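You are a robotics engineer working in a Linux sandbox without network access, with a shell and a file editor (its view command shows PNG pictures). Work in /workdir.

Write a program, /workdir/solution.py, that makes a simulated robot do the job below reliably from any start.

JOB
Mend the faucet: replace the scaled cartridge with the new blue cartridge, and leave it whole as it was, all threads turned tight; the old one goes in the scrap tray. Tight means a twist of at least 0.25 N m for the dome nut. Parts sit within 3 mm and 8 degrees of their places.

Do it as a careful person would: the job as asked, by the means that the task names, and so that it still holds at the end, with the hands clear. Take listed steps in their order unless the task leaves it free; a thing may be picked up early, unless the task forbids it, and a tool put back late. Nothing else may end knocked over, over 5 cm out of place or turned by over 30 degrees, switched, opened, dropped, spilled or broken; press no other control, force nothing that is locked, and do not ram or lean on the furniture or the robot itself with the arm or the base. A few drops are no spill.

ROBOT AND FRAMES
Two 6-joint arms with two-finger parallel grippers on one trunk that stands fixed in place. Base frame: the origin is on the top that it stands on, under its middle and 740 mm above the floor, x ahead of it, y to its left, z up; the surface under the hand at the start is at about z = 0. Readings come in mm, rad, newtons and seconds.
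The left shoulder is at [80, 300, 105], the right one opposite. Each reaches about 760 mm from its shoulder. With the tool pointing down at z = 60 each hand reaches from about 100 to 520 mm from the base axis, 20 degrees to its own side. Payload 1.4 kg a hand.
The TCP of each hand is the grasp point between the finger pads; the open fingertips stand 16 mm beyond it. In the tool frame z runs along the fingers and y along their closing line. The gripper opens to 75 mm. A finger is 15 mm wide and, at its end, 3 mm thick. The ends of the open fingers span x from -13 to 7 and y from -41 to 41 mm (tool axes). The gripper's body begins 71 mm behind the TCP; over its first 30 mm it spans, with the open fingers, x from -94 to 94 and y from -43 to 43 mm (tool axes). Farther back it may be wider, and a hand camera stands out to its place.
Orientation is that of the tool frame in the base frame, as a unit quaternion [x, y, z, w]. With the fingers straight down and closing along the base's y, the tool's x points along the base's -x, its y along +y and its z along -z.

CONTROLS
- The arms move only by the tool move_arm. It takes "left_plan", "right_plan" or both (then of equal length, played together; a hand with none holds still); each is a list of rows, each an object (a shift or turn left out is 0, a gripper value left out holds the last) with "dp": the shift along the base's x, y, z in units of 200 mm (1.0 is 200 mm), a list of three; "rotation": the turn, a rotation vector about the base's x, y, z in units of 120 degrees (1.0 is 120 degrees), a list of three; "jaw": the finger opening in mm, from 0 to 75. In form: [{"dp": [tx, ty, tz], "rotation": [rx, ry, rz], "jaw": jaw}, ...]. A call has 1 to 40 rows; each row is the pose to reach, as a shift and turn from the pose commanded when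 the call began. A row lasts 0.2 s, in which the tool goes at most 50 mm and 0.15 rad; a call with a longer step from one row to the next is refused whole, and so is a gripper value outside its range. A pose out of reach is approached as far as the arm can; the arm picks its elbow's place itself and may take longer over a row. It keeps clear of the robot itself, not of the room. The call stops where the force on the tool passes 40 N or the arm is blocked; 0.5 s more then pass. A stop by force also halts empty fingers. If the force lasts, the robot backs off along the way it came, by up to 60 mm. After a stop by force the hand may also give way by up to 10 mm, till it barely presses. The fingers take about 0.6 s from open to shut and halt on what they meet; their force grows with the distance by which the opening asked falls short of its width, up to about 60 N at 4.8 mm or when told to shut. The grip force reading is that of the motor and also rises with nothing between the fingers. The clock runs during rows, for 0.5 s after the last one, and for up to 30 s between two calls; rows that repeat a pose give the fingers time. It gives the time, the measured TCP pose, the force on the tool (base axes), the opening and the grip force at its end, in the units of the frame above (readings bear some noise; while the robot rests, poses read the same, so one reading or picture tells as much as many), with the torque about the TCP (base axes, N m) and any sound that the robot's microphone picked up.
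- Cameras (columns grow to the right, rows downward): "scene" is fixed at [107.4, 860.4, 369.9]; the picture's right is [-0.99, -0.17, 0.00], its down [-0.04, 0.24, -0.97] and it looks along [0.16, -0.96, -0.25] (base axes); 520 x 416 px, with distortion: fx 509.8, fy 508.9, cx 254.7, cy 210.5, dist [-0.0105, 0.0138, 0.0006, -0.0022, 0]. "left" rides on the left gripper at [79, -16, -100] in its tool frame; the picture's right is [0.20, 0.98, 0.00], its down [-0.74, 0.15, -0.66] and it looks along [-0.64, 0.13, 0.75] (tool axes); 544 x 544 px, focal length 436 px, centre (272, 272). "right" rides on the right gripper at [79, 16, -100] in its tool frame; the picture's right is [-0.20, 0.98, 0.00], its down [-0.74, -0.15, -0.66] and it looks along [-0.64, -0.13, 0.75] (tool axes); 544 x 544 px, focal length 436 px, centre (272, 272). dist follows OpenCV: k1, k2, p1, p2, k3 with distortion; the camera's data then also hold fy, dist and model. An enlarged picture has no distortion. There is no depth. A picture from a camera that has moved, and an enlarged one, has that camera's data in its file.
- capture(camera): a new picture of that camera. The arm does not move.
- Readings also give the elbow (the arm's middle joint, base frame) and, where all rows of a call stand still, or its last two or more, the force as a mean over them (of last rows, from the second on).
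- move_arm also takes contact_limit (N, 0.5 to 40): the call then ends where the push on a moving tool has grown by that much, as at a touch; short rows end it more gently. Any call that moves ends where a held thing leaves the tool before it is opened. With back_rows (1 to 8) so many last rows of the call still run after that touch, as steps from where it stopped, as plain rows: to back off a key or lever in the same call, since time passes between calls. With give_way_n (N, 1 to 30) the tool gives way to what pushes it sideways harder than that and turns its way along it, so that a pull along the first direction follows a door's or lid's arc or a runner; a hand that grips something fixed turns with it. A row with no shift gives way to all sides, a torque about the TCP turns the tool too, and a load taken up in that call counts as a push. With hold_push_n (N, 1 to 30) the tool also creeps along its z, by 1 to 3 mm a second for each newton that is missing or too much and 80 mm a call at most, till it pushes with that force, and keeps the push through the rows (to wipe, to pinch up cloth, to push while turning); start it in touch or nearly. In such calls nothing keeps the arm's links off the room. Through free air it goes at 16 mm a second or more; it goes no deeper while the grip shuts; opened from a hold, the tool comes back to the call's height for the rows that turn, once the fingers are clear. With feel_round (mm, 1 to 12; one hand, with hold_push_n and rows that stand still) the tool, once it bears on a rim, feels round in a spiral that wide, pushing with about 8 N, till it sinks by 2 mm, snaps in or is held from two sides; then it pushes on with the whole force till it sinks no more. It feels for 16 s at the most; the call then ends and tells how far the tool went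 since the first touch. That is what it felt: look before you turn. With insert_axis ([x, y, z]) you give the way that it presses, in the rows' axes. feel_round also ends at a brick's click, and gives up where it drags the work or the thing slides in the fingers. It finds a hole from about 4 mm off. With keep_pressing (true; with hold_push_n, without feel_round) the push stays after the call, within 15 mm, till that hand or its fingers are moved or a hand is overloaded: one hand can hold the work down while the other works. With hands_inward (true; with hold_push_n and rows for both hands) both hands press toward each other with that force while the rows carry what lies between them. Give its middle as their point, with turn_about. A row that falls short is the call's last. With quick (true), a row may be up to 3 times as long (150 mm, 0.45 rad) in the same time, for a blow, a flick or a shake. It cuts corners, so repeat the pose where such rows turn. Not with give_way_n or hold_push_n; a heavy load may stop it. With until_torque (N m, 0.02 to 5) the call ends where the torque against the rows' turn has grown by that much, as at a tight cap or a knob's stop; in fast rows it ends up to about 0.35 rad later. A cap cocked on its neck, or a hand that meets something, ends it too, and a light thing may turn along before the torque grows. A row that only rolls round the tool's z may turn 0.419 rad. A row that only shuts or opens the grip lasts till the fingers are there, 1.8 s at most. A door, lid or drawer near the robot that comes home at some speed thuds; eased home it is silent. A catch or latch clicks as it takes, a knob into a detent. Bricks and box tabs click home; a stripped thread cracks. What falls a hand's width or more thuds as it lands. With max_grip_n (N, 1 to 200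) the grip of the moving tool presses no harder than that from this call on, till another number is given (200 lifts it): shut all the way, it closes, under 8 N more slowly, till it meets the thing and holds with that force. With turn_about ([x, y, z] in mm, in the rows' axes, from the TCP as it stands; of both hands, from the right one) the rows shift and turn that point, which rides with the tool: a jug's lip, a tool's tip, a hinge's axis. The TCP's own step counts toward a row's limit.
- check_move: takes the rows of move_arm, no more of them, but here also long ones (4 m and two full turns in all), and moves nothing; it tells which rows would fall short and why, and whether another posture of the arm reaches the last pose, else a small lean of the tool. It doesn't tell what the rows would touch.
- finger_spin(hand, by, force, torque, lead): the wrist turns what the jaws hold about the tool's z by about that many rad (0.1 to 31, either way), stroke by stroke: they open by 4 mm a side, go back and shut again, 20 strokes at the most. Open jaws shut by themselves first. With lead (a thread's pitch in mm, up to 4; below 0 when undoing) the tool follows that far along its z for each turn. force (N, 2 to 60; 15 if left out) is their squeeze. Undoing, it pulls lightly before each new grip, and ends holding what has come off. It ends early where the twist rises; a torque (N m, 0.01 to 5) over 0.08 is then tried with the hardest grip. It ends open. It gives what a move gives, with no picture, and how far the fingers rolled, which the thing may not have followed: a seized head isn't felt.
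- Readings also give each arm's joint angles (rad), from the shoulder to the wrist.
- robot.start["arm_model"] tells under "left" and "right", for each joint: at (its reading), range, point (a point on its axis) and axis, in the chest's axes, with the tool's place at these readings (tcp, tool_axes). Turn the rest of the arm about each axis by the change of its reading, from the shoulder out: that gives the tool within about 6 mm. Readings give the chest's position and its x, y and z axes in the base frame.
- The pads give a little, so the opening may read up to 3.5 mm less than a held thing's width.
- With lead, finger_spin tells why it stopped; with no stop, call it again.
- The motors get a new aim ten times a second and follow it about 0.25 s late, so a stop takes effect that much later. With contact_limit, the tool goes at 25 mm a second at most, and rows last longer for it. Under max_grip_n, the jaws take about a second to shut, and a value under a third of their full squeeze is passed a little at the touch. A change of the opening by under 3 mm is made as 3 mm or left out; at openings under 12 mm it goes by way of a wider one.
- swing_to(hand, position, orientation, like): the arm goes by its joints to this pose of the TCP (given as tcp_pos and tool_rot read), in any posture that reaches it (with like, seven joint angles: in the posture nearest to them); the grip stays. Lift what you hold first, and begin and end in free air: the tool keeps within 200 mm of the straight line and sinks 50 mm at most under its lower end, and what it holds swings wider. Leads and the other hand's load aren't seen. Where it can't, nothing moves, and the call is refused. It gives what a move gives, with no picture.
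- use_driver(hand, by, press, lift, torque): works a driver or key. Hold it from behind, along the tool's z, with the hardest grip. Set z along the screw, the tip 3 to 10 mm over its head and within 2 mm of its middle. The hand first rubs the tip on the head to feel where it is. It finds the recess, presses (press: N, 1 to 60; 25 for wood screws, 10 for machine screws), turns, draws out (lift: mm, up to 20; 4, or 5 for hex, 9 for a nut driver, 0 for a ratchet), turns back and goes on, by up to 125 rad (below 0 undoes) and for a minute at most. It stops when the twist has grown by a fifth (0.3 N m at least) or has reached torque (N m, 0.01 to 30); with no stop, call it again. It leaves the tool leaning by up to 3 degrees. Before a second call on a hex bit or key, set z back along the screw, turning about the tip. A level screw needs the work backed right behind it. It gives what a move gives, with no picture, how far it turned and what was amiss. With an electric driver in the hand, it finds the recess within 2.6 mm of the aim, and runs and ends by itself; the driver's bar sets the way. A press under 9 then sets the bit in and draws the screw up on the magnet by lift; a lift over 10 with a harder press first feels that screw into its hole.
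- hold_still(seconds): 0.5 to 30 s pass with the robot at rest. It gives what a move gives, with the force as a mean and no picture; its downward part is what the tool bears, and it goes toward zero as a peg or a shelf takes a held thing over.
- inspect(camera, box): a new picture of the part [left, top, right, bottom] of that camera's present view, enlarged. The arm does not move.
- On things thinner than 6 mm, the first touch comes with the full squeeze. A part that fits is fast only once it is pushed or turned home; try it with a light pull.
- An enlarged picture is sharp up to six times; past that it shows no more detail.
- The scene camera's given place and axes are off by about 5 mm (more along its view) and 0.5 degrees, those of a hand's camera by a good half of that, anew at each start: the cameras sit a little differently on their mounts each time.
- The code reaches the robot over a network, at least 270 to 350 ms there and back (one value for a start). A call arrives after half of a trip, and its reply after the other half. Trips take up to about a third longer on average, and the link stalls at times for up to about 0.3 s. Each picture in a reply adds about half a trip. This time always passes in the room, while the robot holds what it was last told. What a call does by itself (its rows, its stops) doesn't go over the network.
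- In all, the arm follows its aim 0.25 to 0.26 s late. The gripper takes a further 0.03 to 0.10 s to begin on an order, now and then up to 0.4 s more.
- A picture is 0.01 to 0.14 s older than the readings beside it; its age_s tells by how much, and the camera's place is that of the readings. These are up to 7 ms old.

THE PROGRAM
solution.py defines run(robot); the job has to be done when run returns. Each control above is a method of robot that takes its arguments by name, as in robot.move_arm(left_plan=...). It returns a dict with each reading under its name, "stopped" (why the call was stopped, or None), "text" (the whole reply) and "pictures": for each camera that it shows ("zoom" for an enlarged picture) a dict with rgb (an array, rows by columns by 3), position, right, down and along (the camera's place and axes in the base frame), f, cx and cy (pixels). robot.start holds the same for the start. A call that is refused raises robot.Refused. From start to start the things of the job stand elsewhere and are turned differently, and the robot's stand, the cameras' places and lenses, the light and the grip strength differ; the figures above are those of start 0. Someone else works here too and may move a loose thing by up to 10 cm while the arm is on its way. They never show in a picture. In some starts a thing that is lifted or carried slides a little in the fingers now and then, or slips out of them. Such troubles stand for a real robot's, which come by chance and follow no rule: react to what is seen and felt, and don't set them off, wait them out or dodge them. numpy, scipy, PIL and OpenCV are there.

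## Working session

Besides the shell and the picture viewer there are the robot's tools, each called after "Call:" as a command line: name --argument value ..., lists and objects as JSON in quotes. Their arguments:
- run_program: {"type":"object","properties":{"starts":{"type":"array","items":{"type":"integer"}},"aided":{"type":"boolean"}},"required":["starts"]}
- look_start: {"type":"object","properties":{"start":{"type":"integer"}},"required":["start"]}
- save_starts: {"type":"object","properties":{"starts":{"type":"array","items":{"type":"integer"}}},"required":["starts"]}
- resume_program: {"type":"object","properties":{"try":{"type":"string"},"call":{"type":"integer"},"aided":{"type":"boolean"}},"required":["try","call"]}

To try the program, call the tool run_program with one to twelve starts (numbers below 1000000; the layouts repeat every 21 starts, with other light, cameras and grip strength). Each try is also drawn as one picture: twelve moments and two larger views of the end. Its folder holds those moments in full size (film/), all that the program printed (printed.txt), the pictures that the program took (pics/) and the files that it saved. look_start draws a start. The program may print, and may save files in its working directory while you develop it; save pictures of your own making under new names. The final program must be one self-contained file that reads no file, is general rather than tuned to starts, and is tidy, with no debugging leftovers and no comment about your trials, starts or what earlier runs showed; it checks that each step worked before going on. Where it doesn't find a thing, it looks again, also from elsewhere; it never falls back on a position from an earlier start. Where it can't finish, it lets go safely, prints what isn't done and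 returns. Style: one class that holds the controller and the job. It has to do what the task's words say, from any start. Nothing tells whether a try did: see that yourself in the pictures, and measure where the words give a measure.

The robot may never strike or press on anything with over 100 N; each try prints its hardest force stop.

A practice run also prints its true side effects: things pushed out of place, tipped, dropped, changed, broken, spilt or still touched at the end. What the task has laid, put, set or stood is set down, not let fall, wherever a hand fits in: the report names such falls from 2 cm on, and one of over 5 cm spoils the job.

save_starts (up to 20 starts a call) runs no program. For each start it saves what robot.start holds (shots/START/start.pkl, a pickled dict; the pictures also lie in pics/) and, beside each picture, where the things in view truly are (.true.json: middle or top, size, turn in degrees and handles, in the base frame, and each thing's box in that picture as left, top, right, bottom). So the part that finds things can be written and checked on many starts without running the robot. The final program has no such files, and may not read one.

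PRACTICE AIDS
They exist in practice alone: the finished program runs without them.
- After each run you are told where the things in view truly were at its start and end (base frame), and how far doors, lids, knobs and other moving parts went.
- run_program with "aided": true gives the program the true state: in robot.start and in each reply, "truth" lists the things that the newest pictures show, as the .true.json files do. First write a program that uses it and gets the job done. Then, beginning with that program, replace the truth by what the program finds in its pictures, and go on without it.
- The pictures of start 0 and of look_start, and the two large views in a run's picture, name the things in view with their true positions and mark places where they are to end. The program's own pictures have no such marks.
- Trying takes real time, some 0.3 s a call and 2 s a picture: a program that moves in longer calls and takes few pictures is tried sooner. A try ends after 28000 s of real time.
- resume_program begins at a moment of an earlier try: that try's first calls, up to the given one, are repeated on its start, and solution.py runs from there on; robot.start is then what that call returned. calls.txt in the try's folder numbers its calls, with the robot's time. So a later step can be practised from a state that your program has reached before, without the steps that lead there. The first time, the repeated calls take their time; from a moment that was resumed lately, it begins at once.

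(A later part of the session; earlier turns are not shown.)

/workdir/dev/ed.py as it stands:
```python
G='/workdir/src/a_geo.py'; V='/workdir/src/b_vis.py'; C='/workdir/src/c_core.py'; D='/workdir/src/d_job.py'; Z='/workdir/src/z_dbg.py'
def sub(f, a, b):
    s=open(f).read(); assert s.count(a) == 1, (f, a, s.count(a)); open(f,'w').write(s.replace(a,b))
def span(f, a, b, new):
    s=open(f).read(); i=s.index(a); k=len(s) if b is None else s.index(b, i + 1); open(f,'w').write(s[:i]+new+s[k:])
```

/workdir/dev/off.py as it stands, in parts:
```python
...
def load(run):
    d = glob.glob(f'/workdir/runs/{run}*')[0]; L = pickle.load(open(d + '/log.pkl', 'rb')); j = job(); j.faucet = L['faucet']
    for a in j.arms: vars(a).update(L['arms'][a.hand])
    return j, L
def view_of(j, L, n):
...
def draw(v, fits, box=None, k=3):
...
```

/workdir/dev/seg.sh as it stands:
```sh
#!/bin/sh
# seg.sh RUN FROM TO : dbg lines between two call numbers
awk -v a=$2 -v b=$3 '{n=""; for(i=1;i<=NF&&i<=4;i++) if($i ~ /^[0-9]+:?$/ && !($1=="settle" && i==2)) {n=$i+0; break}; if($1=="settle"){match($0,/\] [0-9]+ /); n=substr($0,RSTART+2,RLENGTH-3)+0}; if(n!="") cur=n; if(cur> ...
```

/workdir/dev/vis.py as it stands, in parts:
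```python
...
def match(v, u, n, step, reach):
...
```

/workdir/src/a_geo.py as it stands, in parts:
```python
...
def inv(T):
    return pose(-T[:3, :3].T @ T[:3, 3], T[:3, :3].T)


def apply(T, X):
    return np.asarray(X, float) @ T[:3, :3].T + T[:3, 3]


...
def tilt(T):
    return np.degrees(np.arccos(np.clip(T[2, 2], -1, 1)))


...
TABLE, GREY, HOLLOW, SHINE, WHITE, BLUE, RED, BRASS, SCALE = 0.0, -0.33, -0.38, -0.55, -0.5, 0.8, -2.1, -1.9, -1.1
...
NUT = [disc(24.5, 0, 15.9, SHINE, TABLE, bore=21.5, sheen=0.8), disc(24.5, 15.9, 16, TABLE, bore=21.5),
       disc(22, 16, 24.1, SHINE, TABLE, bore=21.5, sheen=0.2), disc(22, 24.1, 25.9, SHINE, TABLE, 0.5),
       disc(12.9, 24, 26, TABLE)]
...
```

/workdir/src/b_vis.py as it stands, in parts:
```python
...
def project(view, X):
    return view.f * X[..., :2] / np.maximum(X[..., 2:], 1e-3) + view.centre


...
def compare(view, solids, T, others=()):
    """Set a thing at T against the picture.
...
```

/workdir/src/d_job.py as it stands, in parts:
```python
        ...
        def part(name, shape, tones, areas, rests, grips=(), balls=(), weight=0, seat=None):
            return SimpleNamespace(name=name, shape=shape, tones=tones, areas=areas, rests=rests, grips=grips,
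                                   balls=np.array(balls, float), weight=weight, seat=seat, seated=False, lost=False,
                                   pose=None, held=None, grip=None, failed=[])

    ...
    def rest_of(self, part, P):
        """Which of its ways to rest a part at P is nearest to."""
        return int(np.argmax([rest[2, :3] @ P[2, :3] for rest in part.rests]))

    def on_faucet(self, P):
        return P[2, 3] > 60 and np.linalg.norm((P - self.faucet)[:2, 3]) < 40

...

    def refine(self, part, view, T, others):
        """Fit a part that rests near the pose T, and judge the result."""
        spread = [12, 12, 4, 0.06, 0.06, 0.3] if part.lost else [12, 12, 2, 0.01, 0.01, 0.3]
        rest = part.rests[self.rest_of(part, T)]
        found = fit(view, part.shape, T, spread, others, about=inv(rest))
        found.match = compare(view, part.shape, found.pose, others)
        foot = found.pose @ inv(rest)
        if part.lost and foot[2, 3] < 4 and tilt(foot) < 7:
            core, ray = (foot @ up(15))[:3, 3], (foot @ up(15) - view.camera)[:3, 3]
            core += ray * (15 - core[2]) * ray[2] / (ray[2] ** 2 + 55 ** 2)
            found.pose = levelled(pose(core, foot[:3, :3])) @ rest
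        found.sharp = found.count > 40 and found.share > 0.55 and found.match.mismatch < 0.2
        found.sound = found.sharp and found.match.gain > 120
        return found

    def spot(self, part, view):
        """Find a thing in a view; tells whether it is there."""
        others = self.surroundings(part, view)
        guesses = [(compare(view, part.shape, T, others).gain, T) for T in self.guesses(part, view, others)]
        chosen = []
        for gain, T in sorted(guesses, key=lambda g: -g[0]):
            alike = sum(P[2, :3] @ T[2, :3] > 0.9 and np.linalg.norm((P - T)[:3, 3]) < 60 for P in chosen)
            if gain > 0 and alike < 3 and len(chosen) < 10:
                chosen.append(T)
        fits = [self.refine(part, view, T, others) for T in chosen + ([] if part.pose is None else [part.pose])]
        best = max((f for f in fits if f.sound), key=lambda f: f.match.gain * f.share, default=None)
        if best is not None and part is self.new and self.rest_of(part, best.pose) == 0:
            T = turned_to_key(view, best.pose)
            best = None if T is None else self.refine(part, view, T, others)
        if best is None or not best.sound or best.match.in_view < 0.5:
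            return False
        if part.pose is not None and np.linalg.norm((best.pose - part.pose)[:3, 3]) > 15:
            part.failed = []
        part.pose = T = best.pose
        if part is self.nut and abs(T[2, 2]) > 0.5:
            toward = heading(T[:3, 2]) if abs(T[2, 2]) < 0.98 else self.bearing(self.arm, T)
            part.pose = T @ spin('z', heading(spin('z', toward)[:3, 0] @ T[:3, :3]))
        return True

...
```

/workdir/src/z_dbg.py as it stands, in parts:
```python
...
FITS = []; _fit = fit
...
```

```bash
cd /workdir && sed -n 88,256p src/a_geo.py; cat dev/off.py
```

```text
# A tone is the log of blue over red, less that of the table, and lower still for a pure red.
# Chrome shows its top tone where it mirrors the room, and its side tone where it mirrors the table.

TABLE, GREY, HOLLOW, SHINE, WHITE, BLUE, RED, BRASS, SCALE = 0.0, -0.33, -0.38, -0.55, -0.5, 0.8, -2.1, -1.9, -1.1
Solid = namedtuple('Solid', 'round centre half top side fillet bore sheen')


def box(x0, x1, half_width, z0, z1, top, side=None, fillet=0, y=0):
    centre, half = np.array([x0 + x1, 2 * y, z0 + z1]) / 2, np.array([x1 - x0, 2 * half_width, z1 - z0]) / 2
    return Solid(False, centre, half, top, top if side is None else side, fillet, 0, 0)


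def disc(r, z0, z1, top, side=None, fillet=0, x=0, y=0, bore=0, sheen=0):
    centre, half = np.array([x, y, (z0 + z1) / 2]), np.array([r, r, (z1 - z0) / 2])
    return Solid(True, centre, half, top, top if side is None else side, fillet, bore, sheen)


def cartridge_shape(pale, body):
    return [disc(17.5, 0, 11.8, pale), disc(17.5, 11.8, 39.8, body, fillet=1), disc(12.2, 39.8, 45.8, body, fillet=1),
            box(-4.6, 4.6, 4.6, 45.8, 66, pale), box(-20.4, -17, 2.5, 21.5, 29.5, RED), box(-17.9, -12, 2.6, 29.5, 40.1, RED)]


# Every part has its origin at the foot of its axis; the spout, the lever's blade and the key face -x.
BODY = [box(-50.1, 50.1, 60, 0.7, 9.4, GREY), box(-12.1, 12.1, 82.4, 0.7, 1.2, GREY),
        box(-25.9, 25.9, 25.9, 10, 45, GREY), box(-25.9, 25.9, 25.9, 45, 92.4, SHINE, TABLE, 3),
        box(-119.1, -25.9, 20.4, 57, 73.1, SHINE, TABLE, 3.2), disc(21, 92.4, 105.5, BRASS),
        disc(5.6, 1.2, 4.6, SHINE, GREY, y=72.4), disc(5.6, 1.2, 4.6, SHINE, GREY, y=-72.4)]
LEVER = [box(-22.6, 22.6, 22.6, 0, 26.1, SHINE, TABLE, 3.6), box(-89.1, -22.6, 15.4, 19, 26.1, SHINE, TABLE, 2.4),
         disc(2.3, 26.2, 26.5, RED, x=-4.1, y=3.1), disc(2.3, 26.2, 26.5, BLUE, x=-4.1, y=-3.1)]
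NUT = [disc(24.5, 0, 15.9, SHINE, TABLE, bore=21.5, sheen=0.8), disc(24.5, 15.9, 16, TABLE, bore=21.5),
       disc(22, 16, 24.1, SHINE, TABLE, bore=21.5, sheen=0.2), disc(22, 24.1, 25.9, SHINE, TABLE, 0.5),
       disc(12.9, 24, 26, TABLE)]
TRAY = ([box(-62, 62, 47, 0, 4, RED)] + [box(x - 1.5, x + 1.5, 42, 0, 30, RED) for x in (-63.5, 63.5)]
        + [box(-57, 57, 1.5, 0, 30, RED, y=y) for y in (-48.5, 48.5)]
        + [disc(4, 0, 30, RED, x=x, y=y) for x in (-59.5, 59.5) for y in (-44.5, 44.5)])
ARM_FOOT = [box(-40, 40, 103, 0, 6, GREY), disc(60, 0, 120, GREY)]
ARM_PLATE = [box(-40, 40, 103, 0, 45, GREY)]
POLE = [(pose(), [disc(50, 0, 50, GREY), disc(38, 50, 105, GREY)]),
        (pose((-5, 0, 100)) @ spin('y', -19.5), [disc(20, 0, 480, GREY)])]


def cast(solids, eye, rays, sky):
    """Depth and tone of the first solid that each ray from the eye meets; sky is the upward direction."""
    depth, tone = np.full(len(rays), np.inf), np.zeros(len(rays))
    d = np.where(np.abs(rays) < 1e-9, 1e-9, rays)
    for s in solids:
        e = eye - s.centre
        a, b = (-s.half - e) / d, (s.half - e) / d
        low, high = np.minimum(a, b), np.maximum(a, b)
        inside = np.zeros(len(d), bool)
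        if s.round:
            A = d[:, :1] ** 2 + d[:, 1:2] ** 2
            nearest = -(d[:, :2] @ e[:2])[:, None] / A
            chords = nearest ** 2 - (e[:2] @ e[:2] - np.square([s.half[0], s.bore])) / A
            outer, inner = np.sqrt(np.maximum(chords, 0)).T[..., None]
            low[:, :2], high[:, :2] = nearest - outer, nearest + outer
            inside = np.abs(low[:, 2] - nearest[:, 0]) < inner[:, 0]
            low[inside, :2] = (nearest + inner)[inside]
        t = low.max(1)
        hit = (t < high.min(1)) & (t > 0) & (t < depth)
        normal = np.eye(3)[low[hit].argmax(1)]
        if s.round:
            normal[:, :2] = normal[:, :1] * (e + t[hit, None] * d[hit])[:, :2] / s.half[0]
        mirrored = d[hit] - 2 * (d[hit] * normal).sum(1, keepdims=True) * normal
        bright = mirrored @ sky > -s.sheen * (1 - sky[2] ** 2) * np.abs(normal[:, :2]).any(1)
        depth[hit], tone[hit] = t[hit], np.where(inside[hit], HOLLOW, np.where(bright, s.top, s.side))
    return depth, tone


def distance(solids, X):
    """Distance of each point from the nearest solid, below zero inside."""
    nearest = np.full(len(X), np.inf)
    for s in solids:
        e = np.abs(X - s.centre)
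        if s.round:
            e = np.c_[np.hypot(e[:, 0], e[:, 1]), np.zeros(len(e)), e[:, 2]]
        e = e - s.half
        nearest = np.minimum(nearest, np.linalg.norm(np.maximum(e, 0), axis=1) + np.minimum(e.max(1), 0))
    return nearest


def round_off(solid, X, out, eye, sky):
    """Where edge points of a solid's top show on its fillet: at the outline, or where the room's image ends."""
    a = np.linspace(0, np.pi / 2, 37)[:, None]
    normal = np.sin(a) * out[:, None] + np.cos(a) * (0, 0, 1)
    d = ((X - eye) / np.linalg.norm(X - eye, axis=1)[:, None])[:, None]
    facing = (d * normal).sum(2, keepdims=True)
    shown = (facing[..., 0] < 0) & (((d - 2 * facing * normal) @ sky > -0.2) | (solid.top == solid.side))
    normal = normal[np.arange(len(X)), np.diff(shown).argmax(1)]
    return X + solid.fillet * (normal - out - (0, 0, 1))


def outline(solids, eye, sky, spacing):
    """Points on the solids' edges and flanks, the edges' directions, and the points moved onto the fillets."""
    points, ways, rounded = [], [], []
    for s in solids:
        lines, unit, along = [], [], []
        if s.round:
            a = np.linspace(0, 2 * np.pi, max(12, int(6.3 * s.half[0] / spacing)), endpoint=False)
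            for z in (-1, 1):
                unit.append(np.c_[np.cos(a), np.sin(a), z + 0 * a])
                along.append(np.c_[-np.sin(a), np.cos(a), 0 * a])
            e = eye - s.centre
            for side in (-1, 1) if np.hypot(e[0], e[1]) > s.half[0] else ():
                a = np.arctan2(e[1], e[0]) + side * np.arccos(s.half[0] / np.hypot(e[0], e[1]))
                lines.append((np.array([np.cos(a), np.sin(a), 0]), 2))
        else:
            lines = [(np.roll([0, u, v], i), i) for i in range(3) for u in (-1, 1) for v in (-1, 1)]
        for middle, i in lines:
            if s.half[i] > 1.75:
                t = np.linspace(-1, 1, max(int(2 * s.half[i] / spacing), 2)) * (1 - 1.5 / s.half[i])
                unit.append(middle + np.outer(t, np.eye(3)[i]))
                along.append(np.tile(np.eye(3)[i], (len(t), 1)))
        unit = np.vstack(unit)
        X = s.centre + unit * s.half
        top, out = unit[:, 2:] == 1, (unit if s.round else np.trunc(unit)) * (1, 1, 0)
        rounded.append(np.where(top, round_off(s, X, out, eye, sky), X) if s.fillet else X)
        points.append(X)
        ways += along
    return np.vstack(points), np.vstack(ways), np.vstack(rounded)


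def corners(solids):
    return np.vstack([s.centre + s.half * (x, y, z) for s in solids for x in (-1, 1) for y in (-1, 1) for z in (-1, 1)])


# ---------------------------------------------------------------- ways to rest and to be held

Grip = namedtuple('Grip', 'pose width opening use')      # its use is to 'fit', to 'turn' or only to 'shift' a part


def grip_across(T, width, use='fit', play=22):
    return Grip(T, width, min(max(width, 18) + play, 70), use)


def squared(grip):
    """The same grip on a round part whose frame is turned so that the fingers point toward its +x."""
    T = grip.pose
    return grip._replace(pose=spin('z', -heading(T[:3, 2] - 0.01 * T[:3, 0])) @ T)


def approach(T):
    """The tool's stations on its way to a grip at T: over it, right behind it, and there."""
    return up(45) @ T @ up(-40), T @ up(-40), T


def resting(shape, core, turns):
    """Poses in which a part rests with its core over the origin: upright, on end, and after other turns."""
    rests = [pose(-apply(R, core)) @ R for R in [np.eye(4), spin('y', 90), *turns]]
    return [up(-apply(T, corners(shape))[:, 2].min()) @ T for T in rests]


def nearer_upright(index):
    """The rest that is a quarter turn nearer to upright."""
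    return int(index > 1)


def spare_grips(shape, core, widths, rest, next_rest):
    """Grips on a resting part, the handiest first; widths tells across which of its axes it may be held."""
    yaw = heading(-rest[:3, :3] @ next_rest[2, :3])
    on_axis = widths[0] and abs(rest[2, 2]) > 0.5
    slants = [(45, 0), (38, 0), (52, 0), (0, 0), (22, 0), (0, 18), (0, -18), (30, 22), (30, -22)]
    turns = (0, 180, 90, -90) + ((45, -45, 135, -135) if on_axis else ())
    for play, (pitch, lean), turn, flip in product((22, 12), slants, turns, (0, 180)):
        T = pointing(apply(rest, core), yaw + turn, pitch) @ spin('x', lean) @ spin('z', flip) @ pose((3, 0, -8))
        T = inv(rest) @ T
        width = widths[np.abs(T[:3, 1]).argmax()]
        if width and apply(inv(T), corners(shape))[:, 2].min() > -66:
            yield grip_across(T, width, 'turn' if pitch > 35 and (on_axis or turn == 0) else 'shift', play)
"""offline helpers: from off import *"""
import sys, glob, pickle, os
_src = ''.join(open(f).read() for f in sorted(glob.glob('/workdir/src/[a-d]_*.py')))
exec(compile(_src, 'sol', 'exec'))
np.set_printoptions(precision=1, suppress=True, linewidth=200)
def show(A, B): return gap(A, B) * [1, 1, 1, 57.3, 57.3, 57.3]
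class Fake:
    def __init__(s, n=0): s.start = pickle.load(open(f'/workdir/shots/{n}/start.pkl', 'rb'))
def job(n=0): return FaucetRepair(Fake(n))
def load(run):
    d = glob.glob(f'/workdir/runs/{run}*')[0]; L = pickle.load(open(d + '/log.pkl', 'rb')); j = job(); j.faucet = L['faucet']
    for a in j.arms: vars(a).update(L['arms'][a.hand])
    return j, L
def view_of(j, L, n):
    r = next(v for v in L['views'] if v['n'] == n); arm = j.arms[r['hand'] == 'right']
    v = make_view(dict(rgb=cv2.imdecode(r['rgb'], 1), f=r['f'], cx=r['centre'][0] + .5, cy=r['centre'][1] + .5))
    v.free = past_fingers(v, arm.mount, r['jaw']); v.arm, v.q, v.way, v.camera, v.rec = arm, r['q'], r['way'], r['camera'], r
    j.faucet = r['faucet']
    for p in j.parts: p.pose, p.seated = r['parts'][p.name]
    for a in j.arms: a.load = None
    if r['load']: arm.load = next(p for p in j.parts if p.name == r['load'][0]); arm.load.held = r['load'][1]
    return v
def draw(v, fits, box=None, k=3):
    box = box or (0, 0, 544, 544); x0, y0, x1, y1 = box
    im = cv2.resize(np.ascontiguousarray(v.rgb[y0:y1, x0:x1, ::-1]), None, fx=k, fy=k, interpolation=cv2.INTER_CUBIC)
    im = np.clip(im * 1.5, 0, 255).astype(np.uint8)
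    for f in fits:
        if not f.count: continue
        u = project(v, apply(inv(v.camera) @ f.pose, f.points))
        for p, g in zip(u, f.good): cv2.circle(im, tuple(int(round(t * 16)) for t in ((p - (x0, y0) + .5) * k - .5)), 16, (0, 255, 0) if g else (0, 0, 255), -1, cv2.LINE_AA, 4)
    return im
```

```bash
cd /workdir/dev && ./seg.sh 048_start24 145 175 | cut -c1-170 | head -50; python -c "
from off import *
j,L=load('048_start24'); print([v['n'] for v in L['views'] if v['n']>145])"
```

```text
 go 146 l tool [ -1.1 -1.1 119.8] yaw -126 tilt 179.6 F [1.8 0.5 1.6] tz -0.02 w 47.9 g 58.2 | true [ 0. 0. 100.] yaw 10 tilt 0 {'until_torque': 0.6} 
 go 147 l tool [ -2.5 -0.8 126.2] yaw -126 tilt 179.3 F [-1.8 1.5 -3.2] tz 0.06 w 47.9 g 58.5 | true [ 0. 0. 106.] yaw 11 tilt 0 
X unscrew 150: Setback('the dome nut slipped out of the fingers')
> recover 150 t=407.7
 spot 154 dome nut False [(103, 0.42, 0, 0.12, 3426), (78, 0.35, 0, 0.15, 3314)] 
 spot 156 dome nut False [(35, 0.27, 0, 0.21, 1090), (17, 0.14, 0, 0.28, 672)] 
 spot 158 dome nut False [(87, 0.41, 0, 0.15, 2786), (83, 0.4, 0, 0.14, 2633)] 
 spot 160 dome nut False [(38, 0.33, 0, 0.23, 2532), (36, 0.31, 0, 0.26, 2266)] 
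 spot 162 dome nut False [(80, 0.38, 0, 0.21, 1207), (74, 0.37, 0, 0.18, 1174)] 
 spot 164 dome nut False [(94, 0.35, 0, 0.2, 2155), (84, 0.38, 0, 0.16, 2089)] 
 spot 166 dome nut False [(13, 0.31, 0, 0.11, 215), (12, 0.13, 0, 0.12, 234)] 
 spot 168 dome nut False [(114, 0.4, 0, 0.18, 2889), (76, 0.4, 0, 0.19, 2170)] 
 spot 170 dome nut False [(96, 0.47, 0, 0.14, 2005), (91, 0.67, 1, 0.36, 404)] 
 spot 172 dome nut False [(0, 0.0, 0, 1.0, 0)] 
 spot 175 dome nut False [(90, 0.42, 0, 0.16, 3572), (80, 0.39, 0, 0.12, 3603)] 
[154, 156, 158, 160, 162, 164, 166, 168, 170, 172, 175, 177, 179, 181, 183, 185, 187, 189, 191, 194, 196, 198, 200, 202, 204, 206, 208, 210, 212, 216, 218, 220, 222, 224, 226, 228, 230, 232, 234]
```

```bash
cd /workdir/dev && cat r11.py; cat > r16.py <<'E'
"""r16.py RUN part n n n : zoomed crop with best fit"""
from off import *
NAMES = {'lever': 'lever handle', 'nut': 'dome nut', 'old': 'scaled cartridge', 'new': 'blue cartridge', 'tray': 'scrap tray'}
j, L = load(sys.argv[1]); p = getattr(j, sys.argv[2]); ims = []
import off; FITS = []; _fit = fit
def fit(*a, **k):
    FITS.append(_fit(*a, **k)); return FITS[-1]
off.fit = fit
for n in map(int, sys.argv[3:]):
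    v = view_of(j, L, n); j.arm = v.arm; p.lost = True; FITS.clear(); r = j.spot(p, v)
    fs = sorted(FITS, key=lambda f: -f.match.gain * f.share); t = v.rec['truth'].get(NAMES[sys.argv[2]])
    f = fs[0]
    print(n, r, [(f.count, round(float(f.share), 2), j.rest_of(p, f.pose), round(float(f.match.mismatch), 2), int(f.match.gain)) for f in fs[:3]], (inv(j.faucet) @ f.pose)[:3, 3], round(tilt(f.pose)), 'true', t and (t['centre'], t['tilt']))
    u = project(v, apply(inv(v.camera) @ f.pose, (0, 0, 10))).round().astype(int).clip(80, 464)
    ims.append(draw(v, fs[:1], (u[0] - 80, u[1] - 80, u[0] + 80, u[1] + 80), k=3))
cv2.imwrite('/tmp/p.png', np.hstack(ims[:3]))
E
python r16.py 048_start24 nut 154 158 175
```

```text
"""r11.py RUN part n... : refine at the logged pose, show picture, model tone and real tone"""
from off import *
j, L = load(sys.argv[1]); p = getattr(j, sys.argv[2]); rows = []
for n in map(int, sys.argv[3:]):
    v = view_of(j, L, n); j.arm = v.arm; p.lost = True; others = j.surroundings(p, v)
    f = j.refine(p, v, p.pose, others); print(n, f.count, round(f.share, 2), f.match, f.sound)
    u = window(v, p.shape, f.pose, 2)[0]; c = u.mean(0); r = int(np.abs(u - c).max() * 1.1); c = c.round().astype(int)
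    U = np.stack(np.meshgrid(np.linspace(c[0] - r, c[0] + r, 200), np.linspace(c[1] - r, c[1] + r, 200)), -1).reshape(-1, 2)
    col = lambda t: cv2.applyColorMap(np.clip((t.reshape(200, 200) + 1) * 170, 0, 255).astype(np.uint8), cv2.COLORMAP_JET)
    rgb = np.clip(lookup(v, v.rgb, U)[0].reshape(200, 200, 3)[..., ::-1] * 1.4, 0, 255).astype(np.uint8)
    rows.append(np.vstack([rgb, col(lookup(v, v.tone, U)[0]), col(depict(v, [(f.pose, p.shape)] + others, U)[1])]))
cv2.imwrite('/tmp/p.png', np.hstack(rows))
154 False [(103, 0.42, 0, 0.12, 3426), (78, 0.35, 0, 0.15, 3314), (56, 0.24, 0, 0.13, 3141)] [  4.   -0.7 113.9] 9 true ([318.0, 98.0, 130.0], 25)
158 False [(87, 0.41, 0, 0.15, 2786), (83, 0.4, 0, 0.14, 2633), (79, 0.38, 0, 0.14, 2652)] [  3.3  -1.  114. ] 4 true ([318.0, 98.0, 130.0], 25)
175 False [(90, 0.42, 0, 0.16, 3572), (80, 0.39, 0, 0.12, 3603), (72, 0.34, 0, 0.12, 3588)] [  0.2  -0.1 113.5] 7 true ([318.0, 98.0, 130.0], 25)
```

View /tmp/p.png

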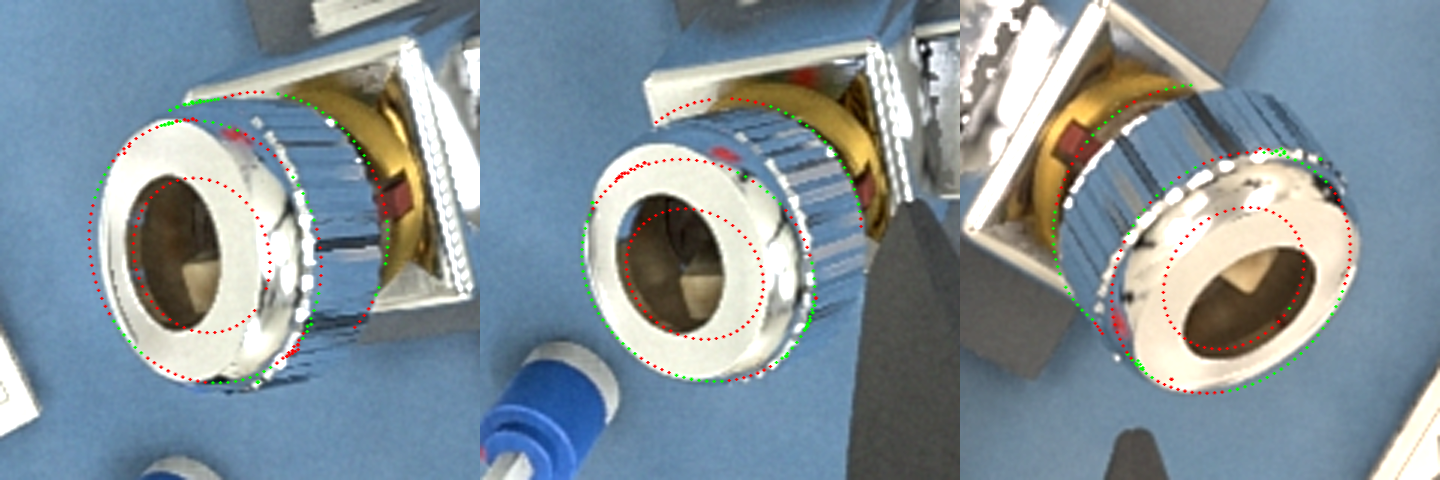

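```bash
cd /workdir/dev && cat > e.py <<'E'
from ed import *
sub(D, """        spread = [12, 12, 4, 0.06, 0.06, 0.3] if part.lost else [12, 12, 2, 0.01, 0.01, 0.3]
""", """        lean = 0.3 if self.on_faucet(T) else 0.06
        spread = [12, 12, 4, lean, lean, 0.3] if part.lost else [12, 12, 2, 0.01, 0.01, 0.3]
""")
E
python e.py; python r16.py 048_start24 nut 154 156 158 160 162 164 168 170 175; ./seg.sh 048_start26 100 200 | grep "spot\|^X" | head -8 | cut -c1-150
```

```text
154 False [(113, 0.46, 0, 0.13, 3392), (108, 0.45, 0, 0.15, 3426), (96, 0.41, 0, 0.13, 3289)] [  3.6  -0.1 113.7] 11 true ([318.0, 98.0, 130.0], 25)
156 False [(40, 0.31, 0, 0.2, 1004), (36, 0.27, 0, 0.2, 1068), (28, 0.29, 0, 0.3, 372)] [ -7.8   5.1 119.7] 28 true ([318.0, 98.0, 130.0], 25)
158 False [(107, 0.48, 0, 0.13, 2745), (106, 0.48, 0, 0.13, 2743), (105, 0.47, 0, 0.16, 2663)] [  2.1   0.5 114.7] 9 true ([318.0, 98.0, 130.0], 25)
160 False [(37, 0.3, 0, 0.26, 2553), (36, 0.3, 0, 0.28, 2389), (31, 0.24, 0, 0.27, 2116)] [  4.9  -1.9 113.2] 23 true ([318.0, 98.0, 130.0], 25)
162 False [(91, 0.43, 0, 0.16, 1184), (73, 0.36, 0, 0.22, 1157), (66, 0.33, 0, 0.18, 1166)] [  6.6   2.4 114.9] 28 true ([318.0, 98.0, 130.0], 25)
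164 False [(75, 0.35, 0, 0.17, 2203), (68, 0.31, 0, 0.14, 2117), (84, 0.31, 0, 0.18, 2126)] [-13.3   0.1 103.6] 35 true ([318.0, 98.0, 130.0], 25)
168 False [(89, 0.37, 0, 0.12, 3653), (53, 0.33, 0, 0.16, 3589), (89, 0.46, 0, 0.18, 2217)] [-1.6  6.3 98.7] 19 true ([318.0, 98.0, 130.0], 25)
170 False [(99, 0.48, 0, 0.15, 2020), (98, 0.47, 0, 0.14, 2034), (100, 0.48, 0, 0.18, 1975)] [  1.7   0.9 113.8] 11 true ([318.0, 98.0, 130.0], 25)
175 False [(105, 0.49, 0, 0.13, 3594), (95, 0.45, 0, 0.13, 3583), (96, 0.45, 0, 0.15, 3551)] [  0.5   0.2 113.2] 8 true ([318.0, 98.0, 130.0], 25)
X unscrew 100: Setback('the dome nut slipped out of the fingers')
 spot 105 dome nut True [(140, 0.61, 0, 0.13, 2220), (108, 0.42, 0, 0.11, 1815)] (([224.1, 1.9, 98.4]), 0, 'err [ 1.4 1.9 -1.6] yaw -86 tilt 8/0')
 spot 107 dome nut True [(98, 0.56, 0, 0.11, 3138), (96, 0.55, 0, 0.12, 3287)] (([224. , -0.7, 98.4]), 0, 'err [ 1.2 -0.7 -1.6] yaw -87 tilt 7/0')
 spot 109 dome nut False [(100, 0.4, 0, 0.11, 1888), (99, 0.4, 0, 0.11, 1863)] 
 spot 111 dome nut True [(124, 0.69, 0, 0.12, 2038), (110, 0.61, 0, 0.14, 2088)] (([223.9, -0.4, 98. ]), 0, 'err [ 1.1 -0.4 -2. ] yaw -87 tilt 9/0')
 spot 113 dome nut True [(118, 0.68, 0, 0.08, 3676), (114, 0.63, 0, 0.09, 3690)] (([223.4, -2.6, 97.8]), 0, 'err [ 0.5 -2.6 -2.2] yaw -87 tilt 8/0')
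 spot 137 scrap tray True [(127, 0.68, 0, 0.05, 31326), (127, 0.68, 0, 0.05, 31357)] (([ 268. , -174.6, -0.8]), 0, 'err [-0.5 -1.5 -0.8] yaw -180 tilt
 spot 157 old cartridge False [(89, 0.71, 0, 0.46, 3219)] 
```

```bash
cd /workdir/dev && cat > e.py <<'E'
from ed import *
sub(D, """    def refine(self, part, view, T, others):
""", """    def looks(self, part, T):
        \"\"\"A part's shape and tones at T: on the faucet, the nut's hole shows the old cartridge.\"\"\"
        if part is self.nut and self.old.seated and self.on_faucet(T):
            return NUT[:-1] + [NUT[-1]._replace(top=SCALE)]
        return part.shape

    def refine(self, part, view, T, others):
""")
sub(D, """        rest = part.rests[self.rest_of(part, T)]
        found = fit(view, part.shape, T, spread, others, about=inv(rest))
        found.match = compare(view, part.shape, found.pose, others)
""", """        rest, shape = part.rests[self.rest_of(part, T)], self.looks(part, T)
        found = fit(view, shape, T, spread, others, about=inv(rest))
        found.match = compare(view, shape, found.pose, others)
""")
sub(D, "guesses = [(compare(view, part.shape, T, others).gain, T) for T", "guesses = [(compare(view, self.looks(part, T), T, others).gain, T) for T")
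E
python e.py; python r16.py 048_start24 nut 154 158 175 156 160 162 164 168 170;  python r16.py 048_start26 nut 105 107 109 111 113; python r16.py 048_start24 nut 154 158 175 >/dev/null
```

```text
154 False [(116, 0.47, 0, 0.1, 4074), (113, 0.46, 0, 0.1, 4074), (54, 0.27, 0, 0.12, 3418)] [  3.2   0.1 115.3] 11 true ([318.0, 98.0, 130.0], 25)
158 True [(161, 0.7, 0, 0.1, 3434), (112, 0.52, 0, 0.11, 3280), (88, 0.38, 0, 0.15, 2843)] [  1.2   1.6 114.8] 17 true ([318.0, 98.0, 130.0], 25)
175 False [(110, 0.53, 0, 0.1, 4043), (113, 0.53, 0, 0.13, 4005), (108, 0.53, 0, 0.11, 4007)] [  1.8  -0.7 113.6] 7 true ([318.0, 98.0, 130.0], 25)
156 False [(40, 0.31, 0, 0.2, 1004), (36, 0.27, 0, 0.2, 1068), (28, 0.29, 0, 0.3, 372)] [ -7.8   5.1 119.7] 28 true ([318.0, 98.0, 130.0], 25)
160 False [(35, 0.62, 0, 0.24, 3136), (30, 0.43, 0, 0.19, 3299), (27, 0.35, 0, 0.23, 2913)] [  2.3   2.6 111. ] 26 true ([318.0, 98.0, 130.0], 25)
162 False [(77, 0.37, 0, 0.17, 1060), (79, 0.37, 0, 0.23, 1033), (73, 0.35, 0, 0.24, 1003)] [  6.4   2.3 114.7] 26 true ([318.0, 98.0, 130.0], 25)
164 False [(85, 0.34, 0, 0.15, 2607), (80, 0.34, 0, 0.16, 2214), (87, 0.34, 0, 0.15, 2021)] [ -9.5  -3.  117. ] 25 true ([318.0, 98.0, 130.0], 25)
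168 False [(111, 0.52, 0, 0.1, 4660), (63, 0.29, 0, 0.09, 4187), (52, 0.28, 0, 0.12, 4228)] [ -0.6   0.1 123.4] 11 true ([318.0, 98.0, 130.0], 25)
170 False [(111, 0.53, 0, 0.15, 2326), (112, 0.53, 0, 0.15, 2284), (112, 0.52, 0, 0.12, 2272)] [  1.4   0.3 114.7] 10 true ([318.0, 98.0, 130.0], 25)
105 True [(162, 0.76, 0, 0.11, 2457), (144, 0.6, 0, 0.09, 2757), (156, 0.6, 0, 0.07, 2700)] [ 4.6  1.8 94.9] 11 true ([215.0, 0.0, 113.0], 0)
107 True [(113, 0.56, 0, 0.1, 3573), (112, 0.54, 0, 0.1, 3634), (107, 0.52, 0, 0.08, 3617)] [ 1.6 -0.9 98.4] 8 true ([215.0, 0.0, 113.0], 0)
109 True [(139, 0.59, 0, 0.09, 2870), (141, 0.61, 0, 0.07, 2805), (142, 0.6, 0, 0.07, 2807)] [-0.3 -1.  98.6] 1 true ([215.0, 0.0, 113.0], 0)
111 True [(132, 0.66, 0, 0.12, 2028), (123, 0.62, 0, 0.12, 2104), (126, 0.64, 0, 0.13, 2012)] [-0.3  0.8 98.1] 1 true ([215.0, 0.0, 113.0], 0)
113 True [(128, 0.63, 0, 0.07, 3975), (122, 0.62, 0, 0.08, 3994), (124, 0.6, 0, 0.07, 4001)] [ 0.5 -1.8 98.9] 9 true ([215.0, 0.0, 113.0], 0)
```

View /tmp/p.png

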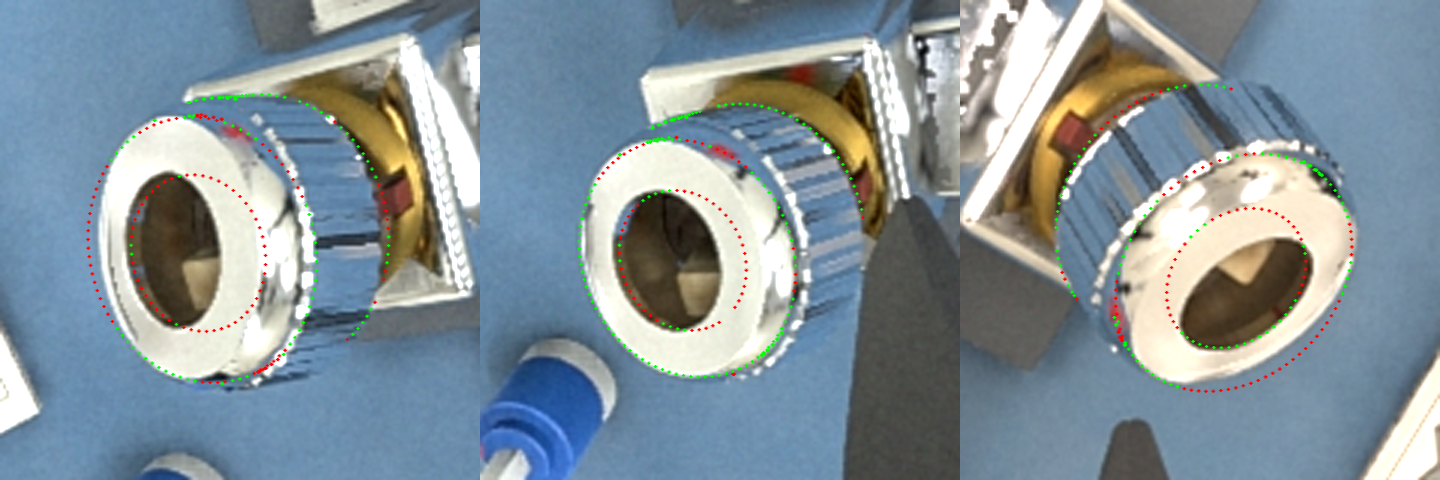

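```bash
cd /workdir/dev && cat > e.py <<'E'
from ed import *
sub(D, """        lean = 0.3 if self.on_faucet(T) else 0.06
""", """        perched = self.on_faucet(T) and part in (self.nut, self.lever)
        lean = 0.15 if self.on_faucet(T) else 0.06
""".replace("part in (self.nut, self.lever)", "(part is self.nut or part is self.lever)"))
sub(D, "found.share > 0.55 and found.match.mismatch < 0.2", "found.share > (0.4 if perched else 0.55) and found.match.mismatch < 0.2")
E
python e.py; python r16.py 048_start24 nut 154 158 175 156 160 162 164 168 170;  python r16.py 048_start26 nut 105 107 109 111 113; ./seg.sh 048_start37 135 170 | cut -c1-190 | tail -22
```

```text
154 True [(113, 0.47, 0, 0.11, 3994), (110, 0.46, 0, 0.1, 3997), (58, 0.29, 0, 0.12, 3549)] [  4.3  -0.2 112.8] 10 true ([318.0, 98.0, 130.0], 25)
158 True [(139, 0.62, 0, 0.1, 3433), (102, 0.48, 0, 0.11, 3320), (67, 0.31, 0, 0.18, 2532)] [  1.7   1.5 114. ] 15 true ([318.0, 98.0, 130.0], 25)
175 True [(116, 0.55, 0, 0.09, 4090), (113, 0.54, 0, 0.1, 4061), (105, 0.51, 0, 0.13, 4013)] [  1.4  -0.9 113.8] 7 true ([318.0, 98.0, 130.0], 25)
156 False [(44, 0.27, 0, 0.19, 1116), (39, 0.29, 0, 0.19, 1031), (30, 0.27, 0, 0.26, 645)] [-16.7   5.6 122.4] 30 true ([318.0, 98.0, 130.0], 25)
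160 False [(36, 0.53, 0, 0.2, 3175), (27, 0.34, 0, 0.23, 2899), (22, 0.33, 0, 0.25, 2578)] [  0.1   2.7 112.8] 28 true ([318.0, 98.0, 130.0], 25)
162 False [(86, 0.42, 0, 0.24, 1002), (77, 0.36, 0, 0.18, 1056), (75, 0.35, 0, 0.21, 1087)] [  6.1  -1.8 115.3] 29 true ([318.0, 98.0, 130.0], 25)
164 False [(81, 0.33, 0, 0.15, 2562), (66, 0.33, 0, 0.17, 2446), (88, 0.35, 0, 0.14, 2057)] [-10.   -3.5 117.7] 26 true ([318.0, 98.0, 130.0], 25)
168 True [(109, 0.51, 0, 0.09, 4790), (61, 0.28, 0, 0.09, 4150), (50, 0.26, 0, 0.13, 4040)] [ -0.7  -0.  123.3] 11 true ([318.0, 98.0, 130.0], 25)
170 True [(115, 0.54, 0, 0.15, 2320), (111, 0.52, 0, 0.12, 2247), (108, 0.51, 0, 0.15, 2255)] [  2.3  -0.3 114.6] 9 true ([318.0, 98.0, 130.0], 25)
105 True [(157, 0.71, 0, 0.11, 2365), (142, 0.59, 0, 0.09, 2783), (156, 0.6, 0, 0.07, 2717)] [ 4.6  1.9 94.8] 11 true ([215.0, 0.0, 113.0], 0)
107 True [(113, 0.54, 0, 0.1, 3600), (110, 0.53, 0, 0.08, 3597), (108, 0.53, 0, 0.1, 3617)] [ 1.6 -0.9 98.3] 7 true ([215.0, 0.0, 113.0], 0)
109 True [(141, 0.6, 0, 0.06, 2808), (139, 0.6, 0, 0.07, 2808), (138, 0.59, 0, 0.09, 2837)] [-0.2 -1.  98.5] 1 true ([215.0, 0.0, 113.0], 0)
111 True [(127, 0.65, 0, 0.13, 2008), (128, 0.63, 0, 0.12, 2044), (126, 0.62, 0, 0.12, 2065)] [ 0.   0.6 97.7] 1 true ([215.0, 0.0, 113.0], 0)
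113 True [(129, 0.63, 0, 0.08, 3963), (126, 0.63, 0, 0.07, 3892), (117, 0.59, 0, 0.08, 3925)] [ 1.2 -3.  98. ] 9 true ([215.0, 0.0, 113.0], 0)
 settle 2 [0.5 0.3 0.9] 137 l tool [ -2.5 0.2 145.4] yaw -180 tilt 161.9 F [ 1.8 -0.2 2.4] tz -0.04 w 40.0 g 0.0
 go 139 l load [ -0.6 1.5 118.2] yaw 0 tilt 0.1 F [-0.9 1.2 -2.6] tz 0.00 w 8.0 g 49.6 | true [ -0.5 1. 119. ] yaw 0 tilt 0 {'push': 0} 
 ! 141 ['heard: thud', 'stopped in row 8 (left hand): the held thing left the tool; the commanded pose is now the measured one'] [(0.0, 36.3), (0.0, 33.8)]
X scrap_old 141: Setback('the old cartridge slipped out of the fingers')
> recover 141 t=375.2
 spot 146 dome nut True [(211, 1.0, 0, 0.01, 1073), (210, 1.0, 0, 0.01, 1079)] (([160.4, 5.4, 0. ]), 0, 'err [-1.7 -0.6 0. ] yaw 44 tilt 0/0')
 spot 148 dome nut True [(143, 0.81, 0, 0.02, 1419), (137, 0.8, 0, 0.03, 1389)] (([160.2, 5.3, 0. ]), 0, 'err [-2. -0.7 0. ] yaw 44 tilt 0/0')
 spot 150 old cartridge True [(137, 0.87, 1, 0.14, 4886), (137, 0.86, 1, 0.14, 4884)] (([287.4, -70. , 17.5]), 1, 'err [-2.9 -0.1 0. ] tilt 90/90')
 spot 152 old cartridge True [(163, 0.81, 1, 0.11, 5197), (163, 0.81, 1, 0.11, 5187)] (([286.7, -71.4, 17.5]), 1, 'err [-3.5 -1.2 0. ] tilt 90/90')
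> scrap_old 152 t=409.1
 spot 154 scrap tray True [(115, 0.57, 0, 0.07, 33452), (112, 0.55, 0, 0.07, 33814)] (([ 292.7, -153.8, 2.5]), 0, 'err [-1. -2. 2.5] yaw -180 tilt 0/0')
 spot 156 old cartridge True [(200, 0.92, 1, 0.1, 4323), (200, 0.92, 1, 0.1, 4324)] (([288.2, -69.7, 16.3]), 1, 'err [-2.2 -0.1 -0.9] tilt 89/90')
 spot 158 old cartridge True [(173, 0.92, 1, 0.08, 5283), (164, 0.86, 1, 0.07, 5363)] (([286.4, -72.1, 16.1]), 1, 'err [-3.9 -1.9 -0.7] tilt 89/90')
 spot 160 old cartridge True [(200, 0.94, 1, 0.1, 4575), (200, 0.94, 1, 0.1, 4568)] (([287.9, -70.4, 16.6]), 1, 'err [-2.5 -1. -0.6] tilt 89/90')
 spot 162 old cartridge True [(177, 0.92, 1, 0.08, 5217), (175, 0.89, 1, 0.08, 5182)] (([286.6, -72.2, 17.5]), 1, 'err [-3.6 -1.7 0. ] tilt 90/90')
> relay 162 t=447.3 old cartridge
X relay 162: Failure('the old cartridge lies where no hand can take it')
```

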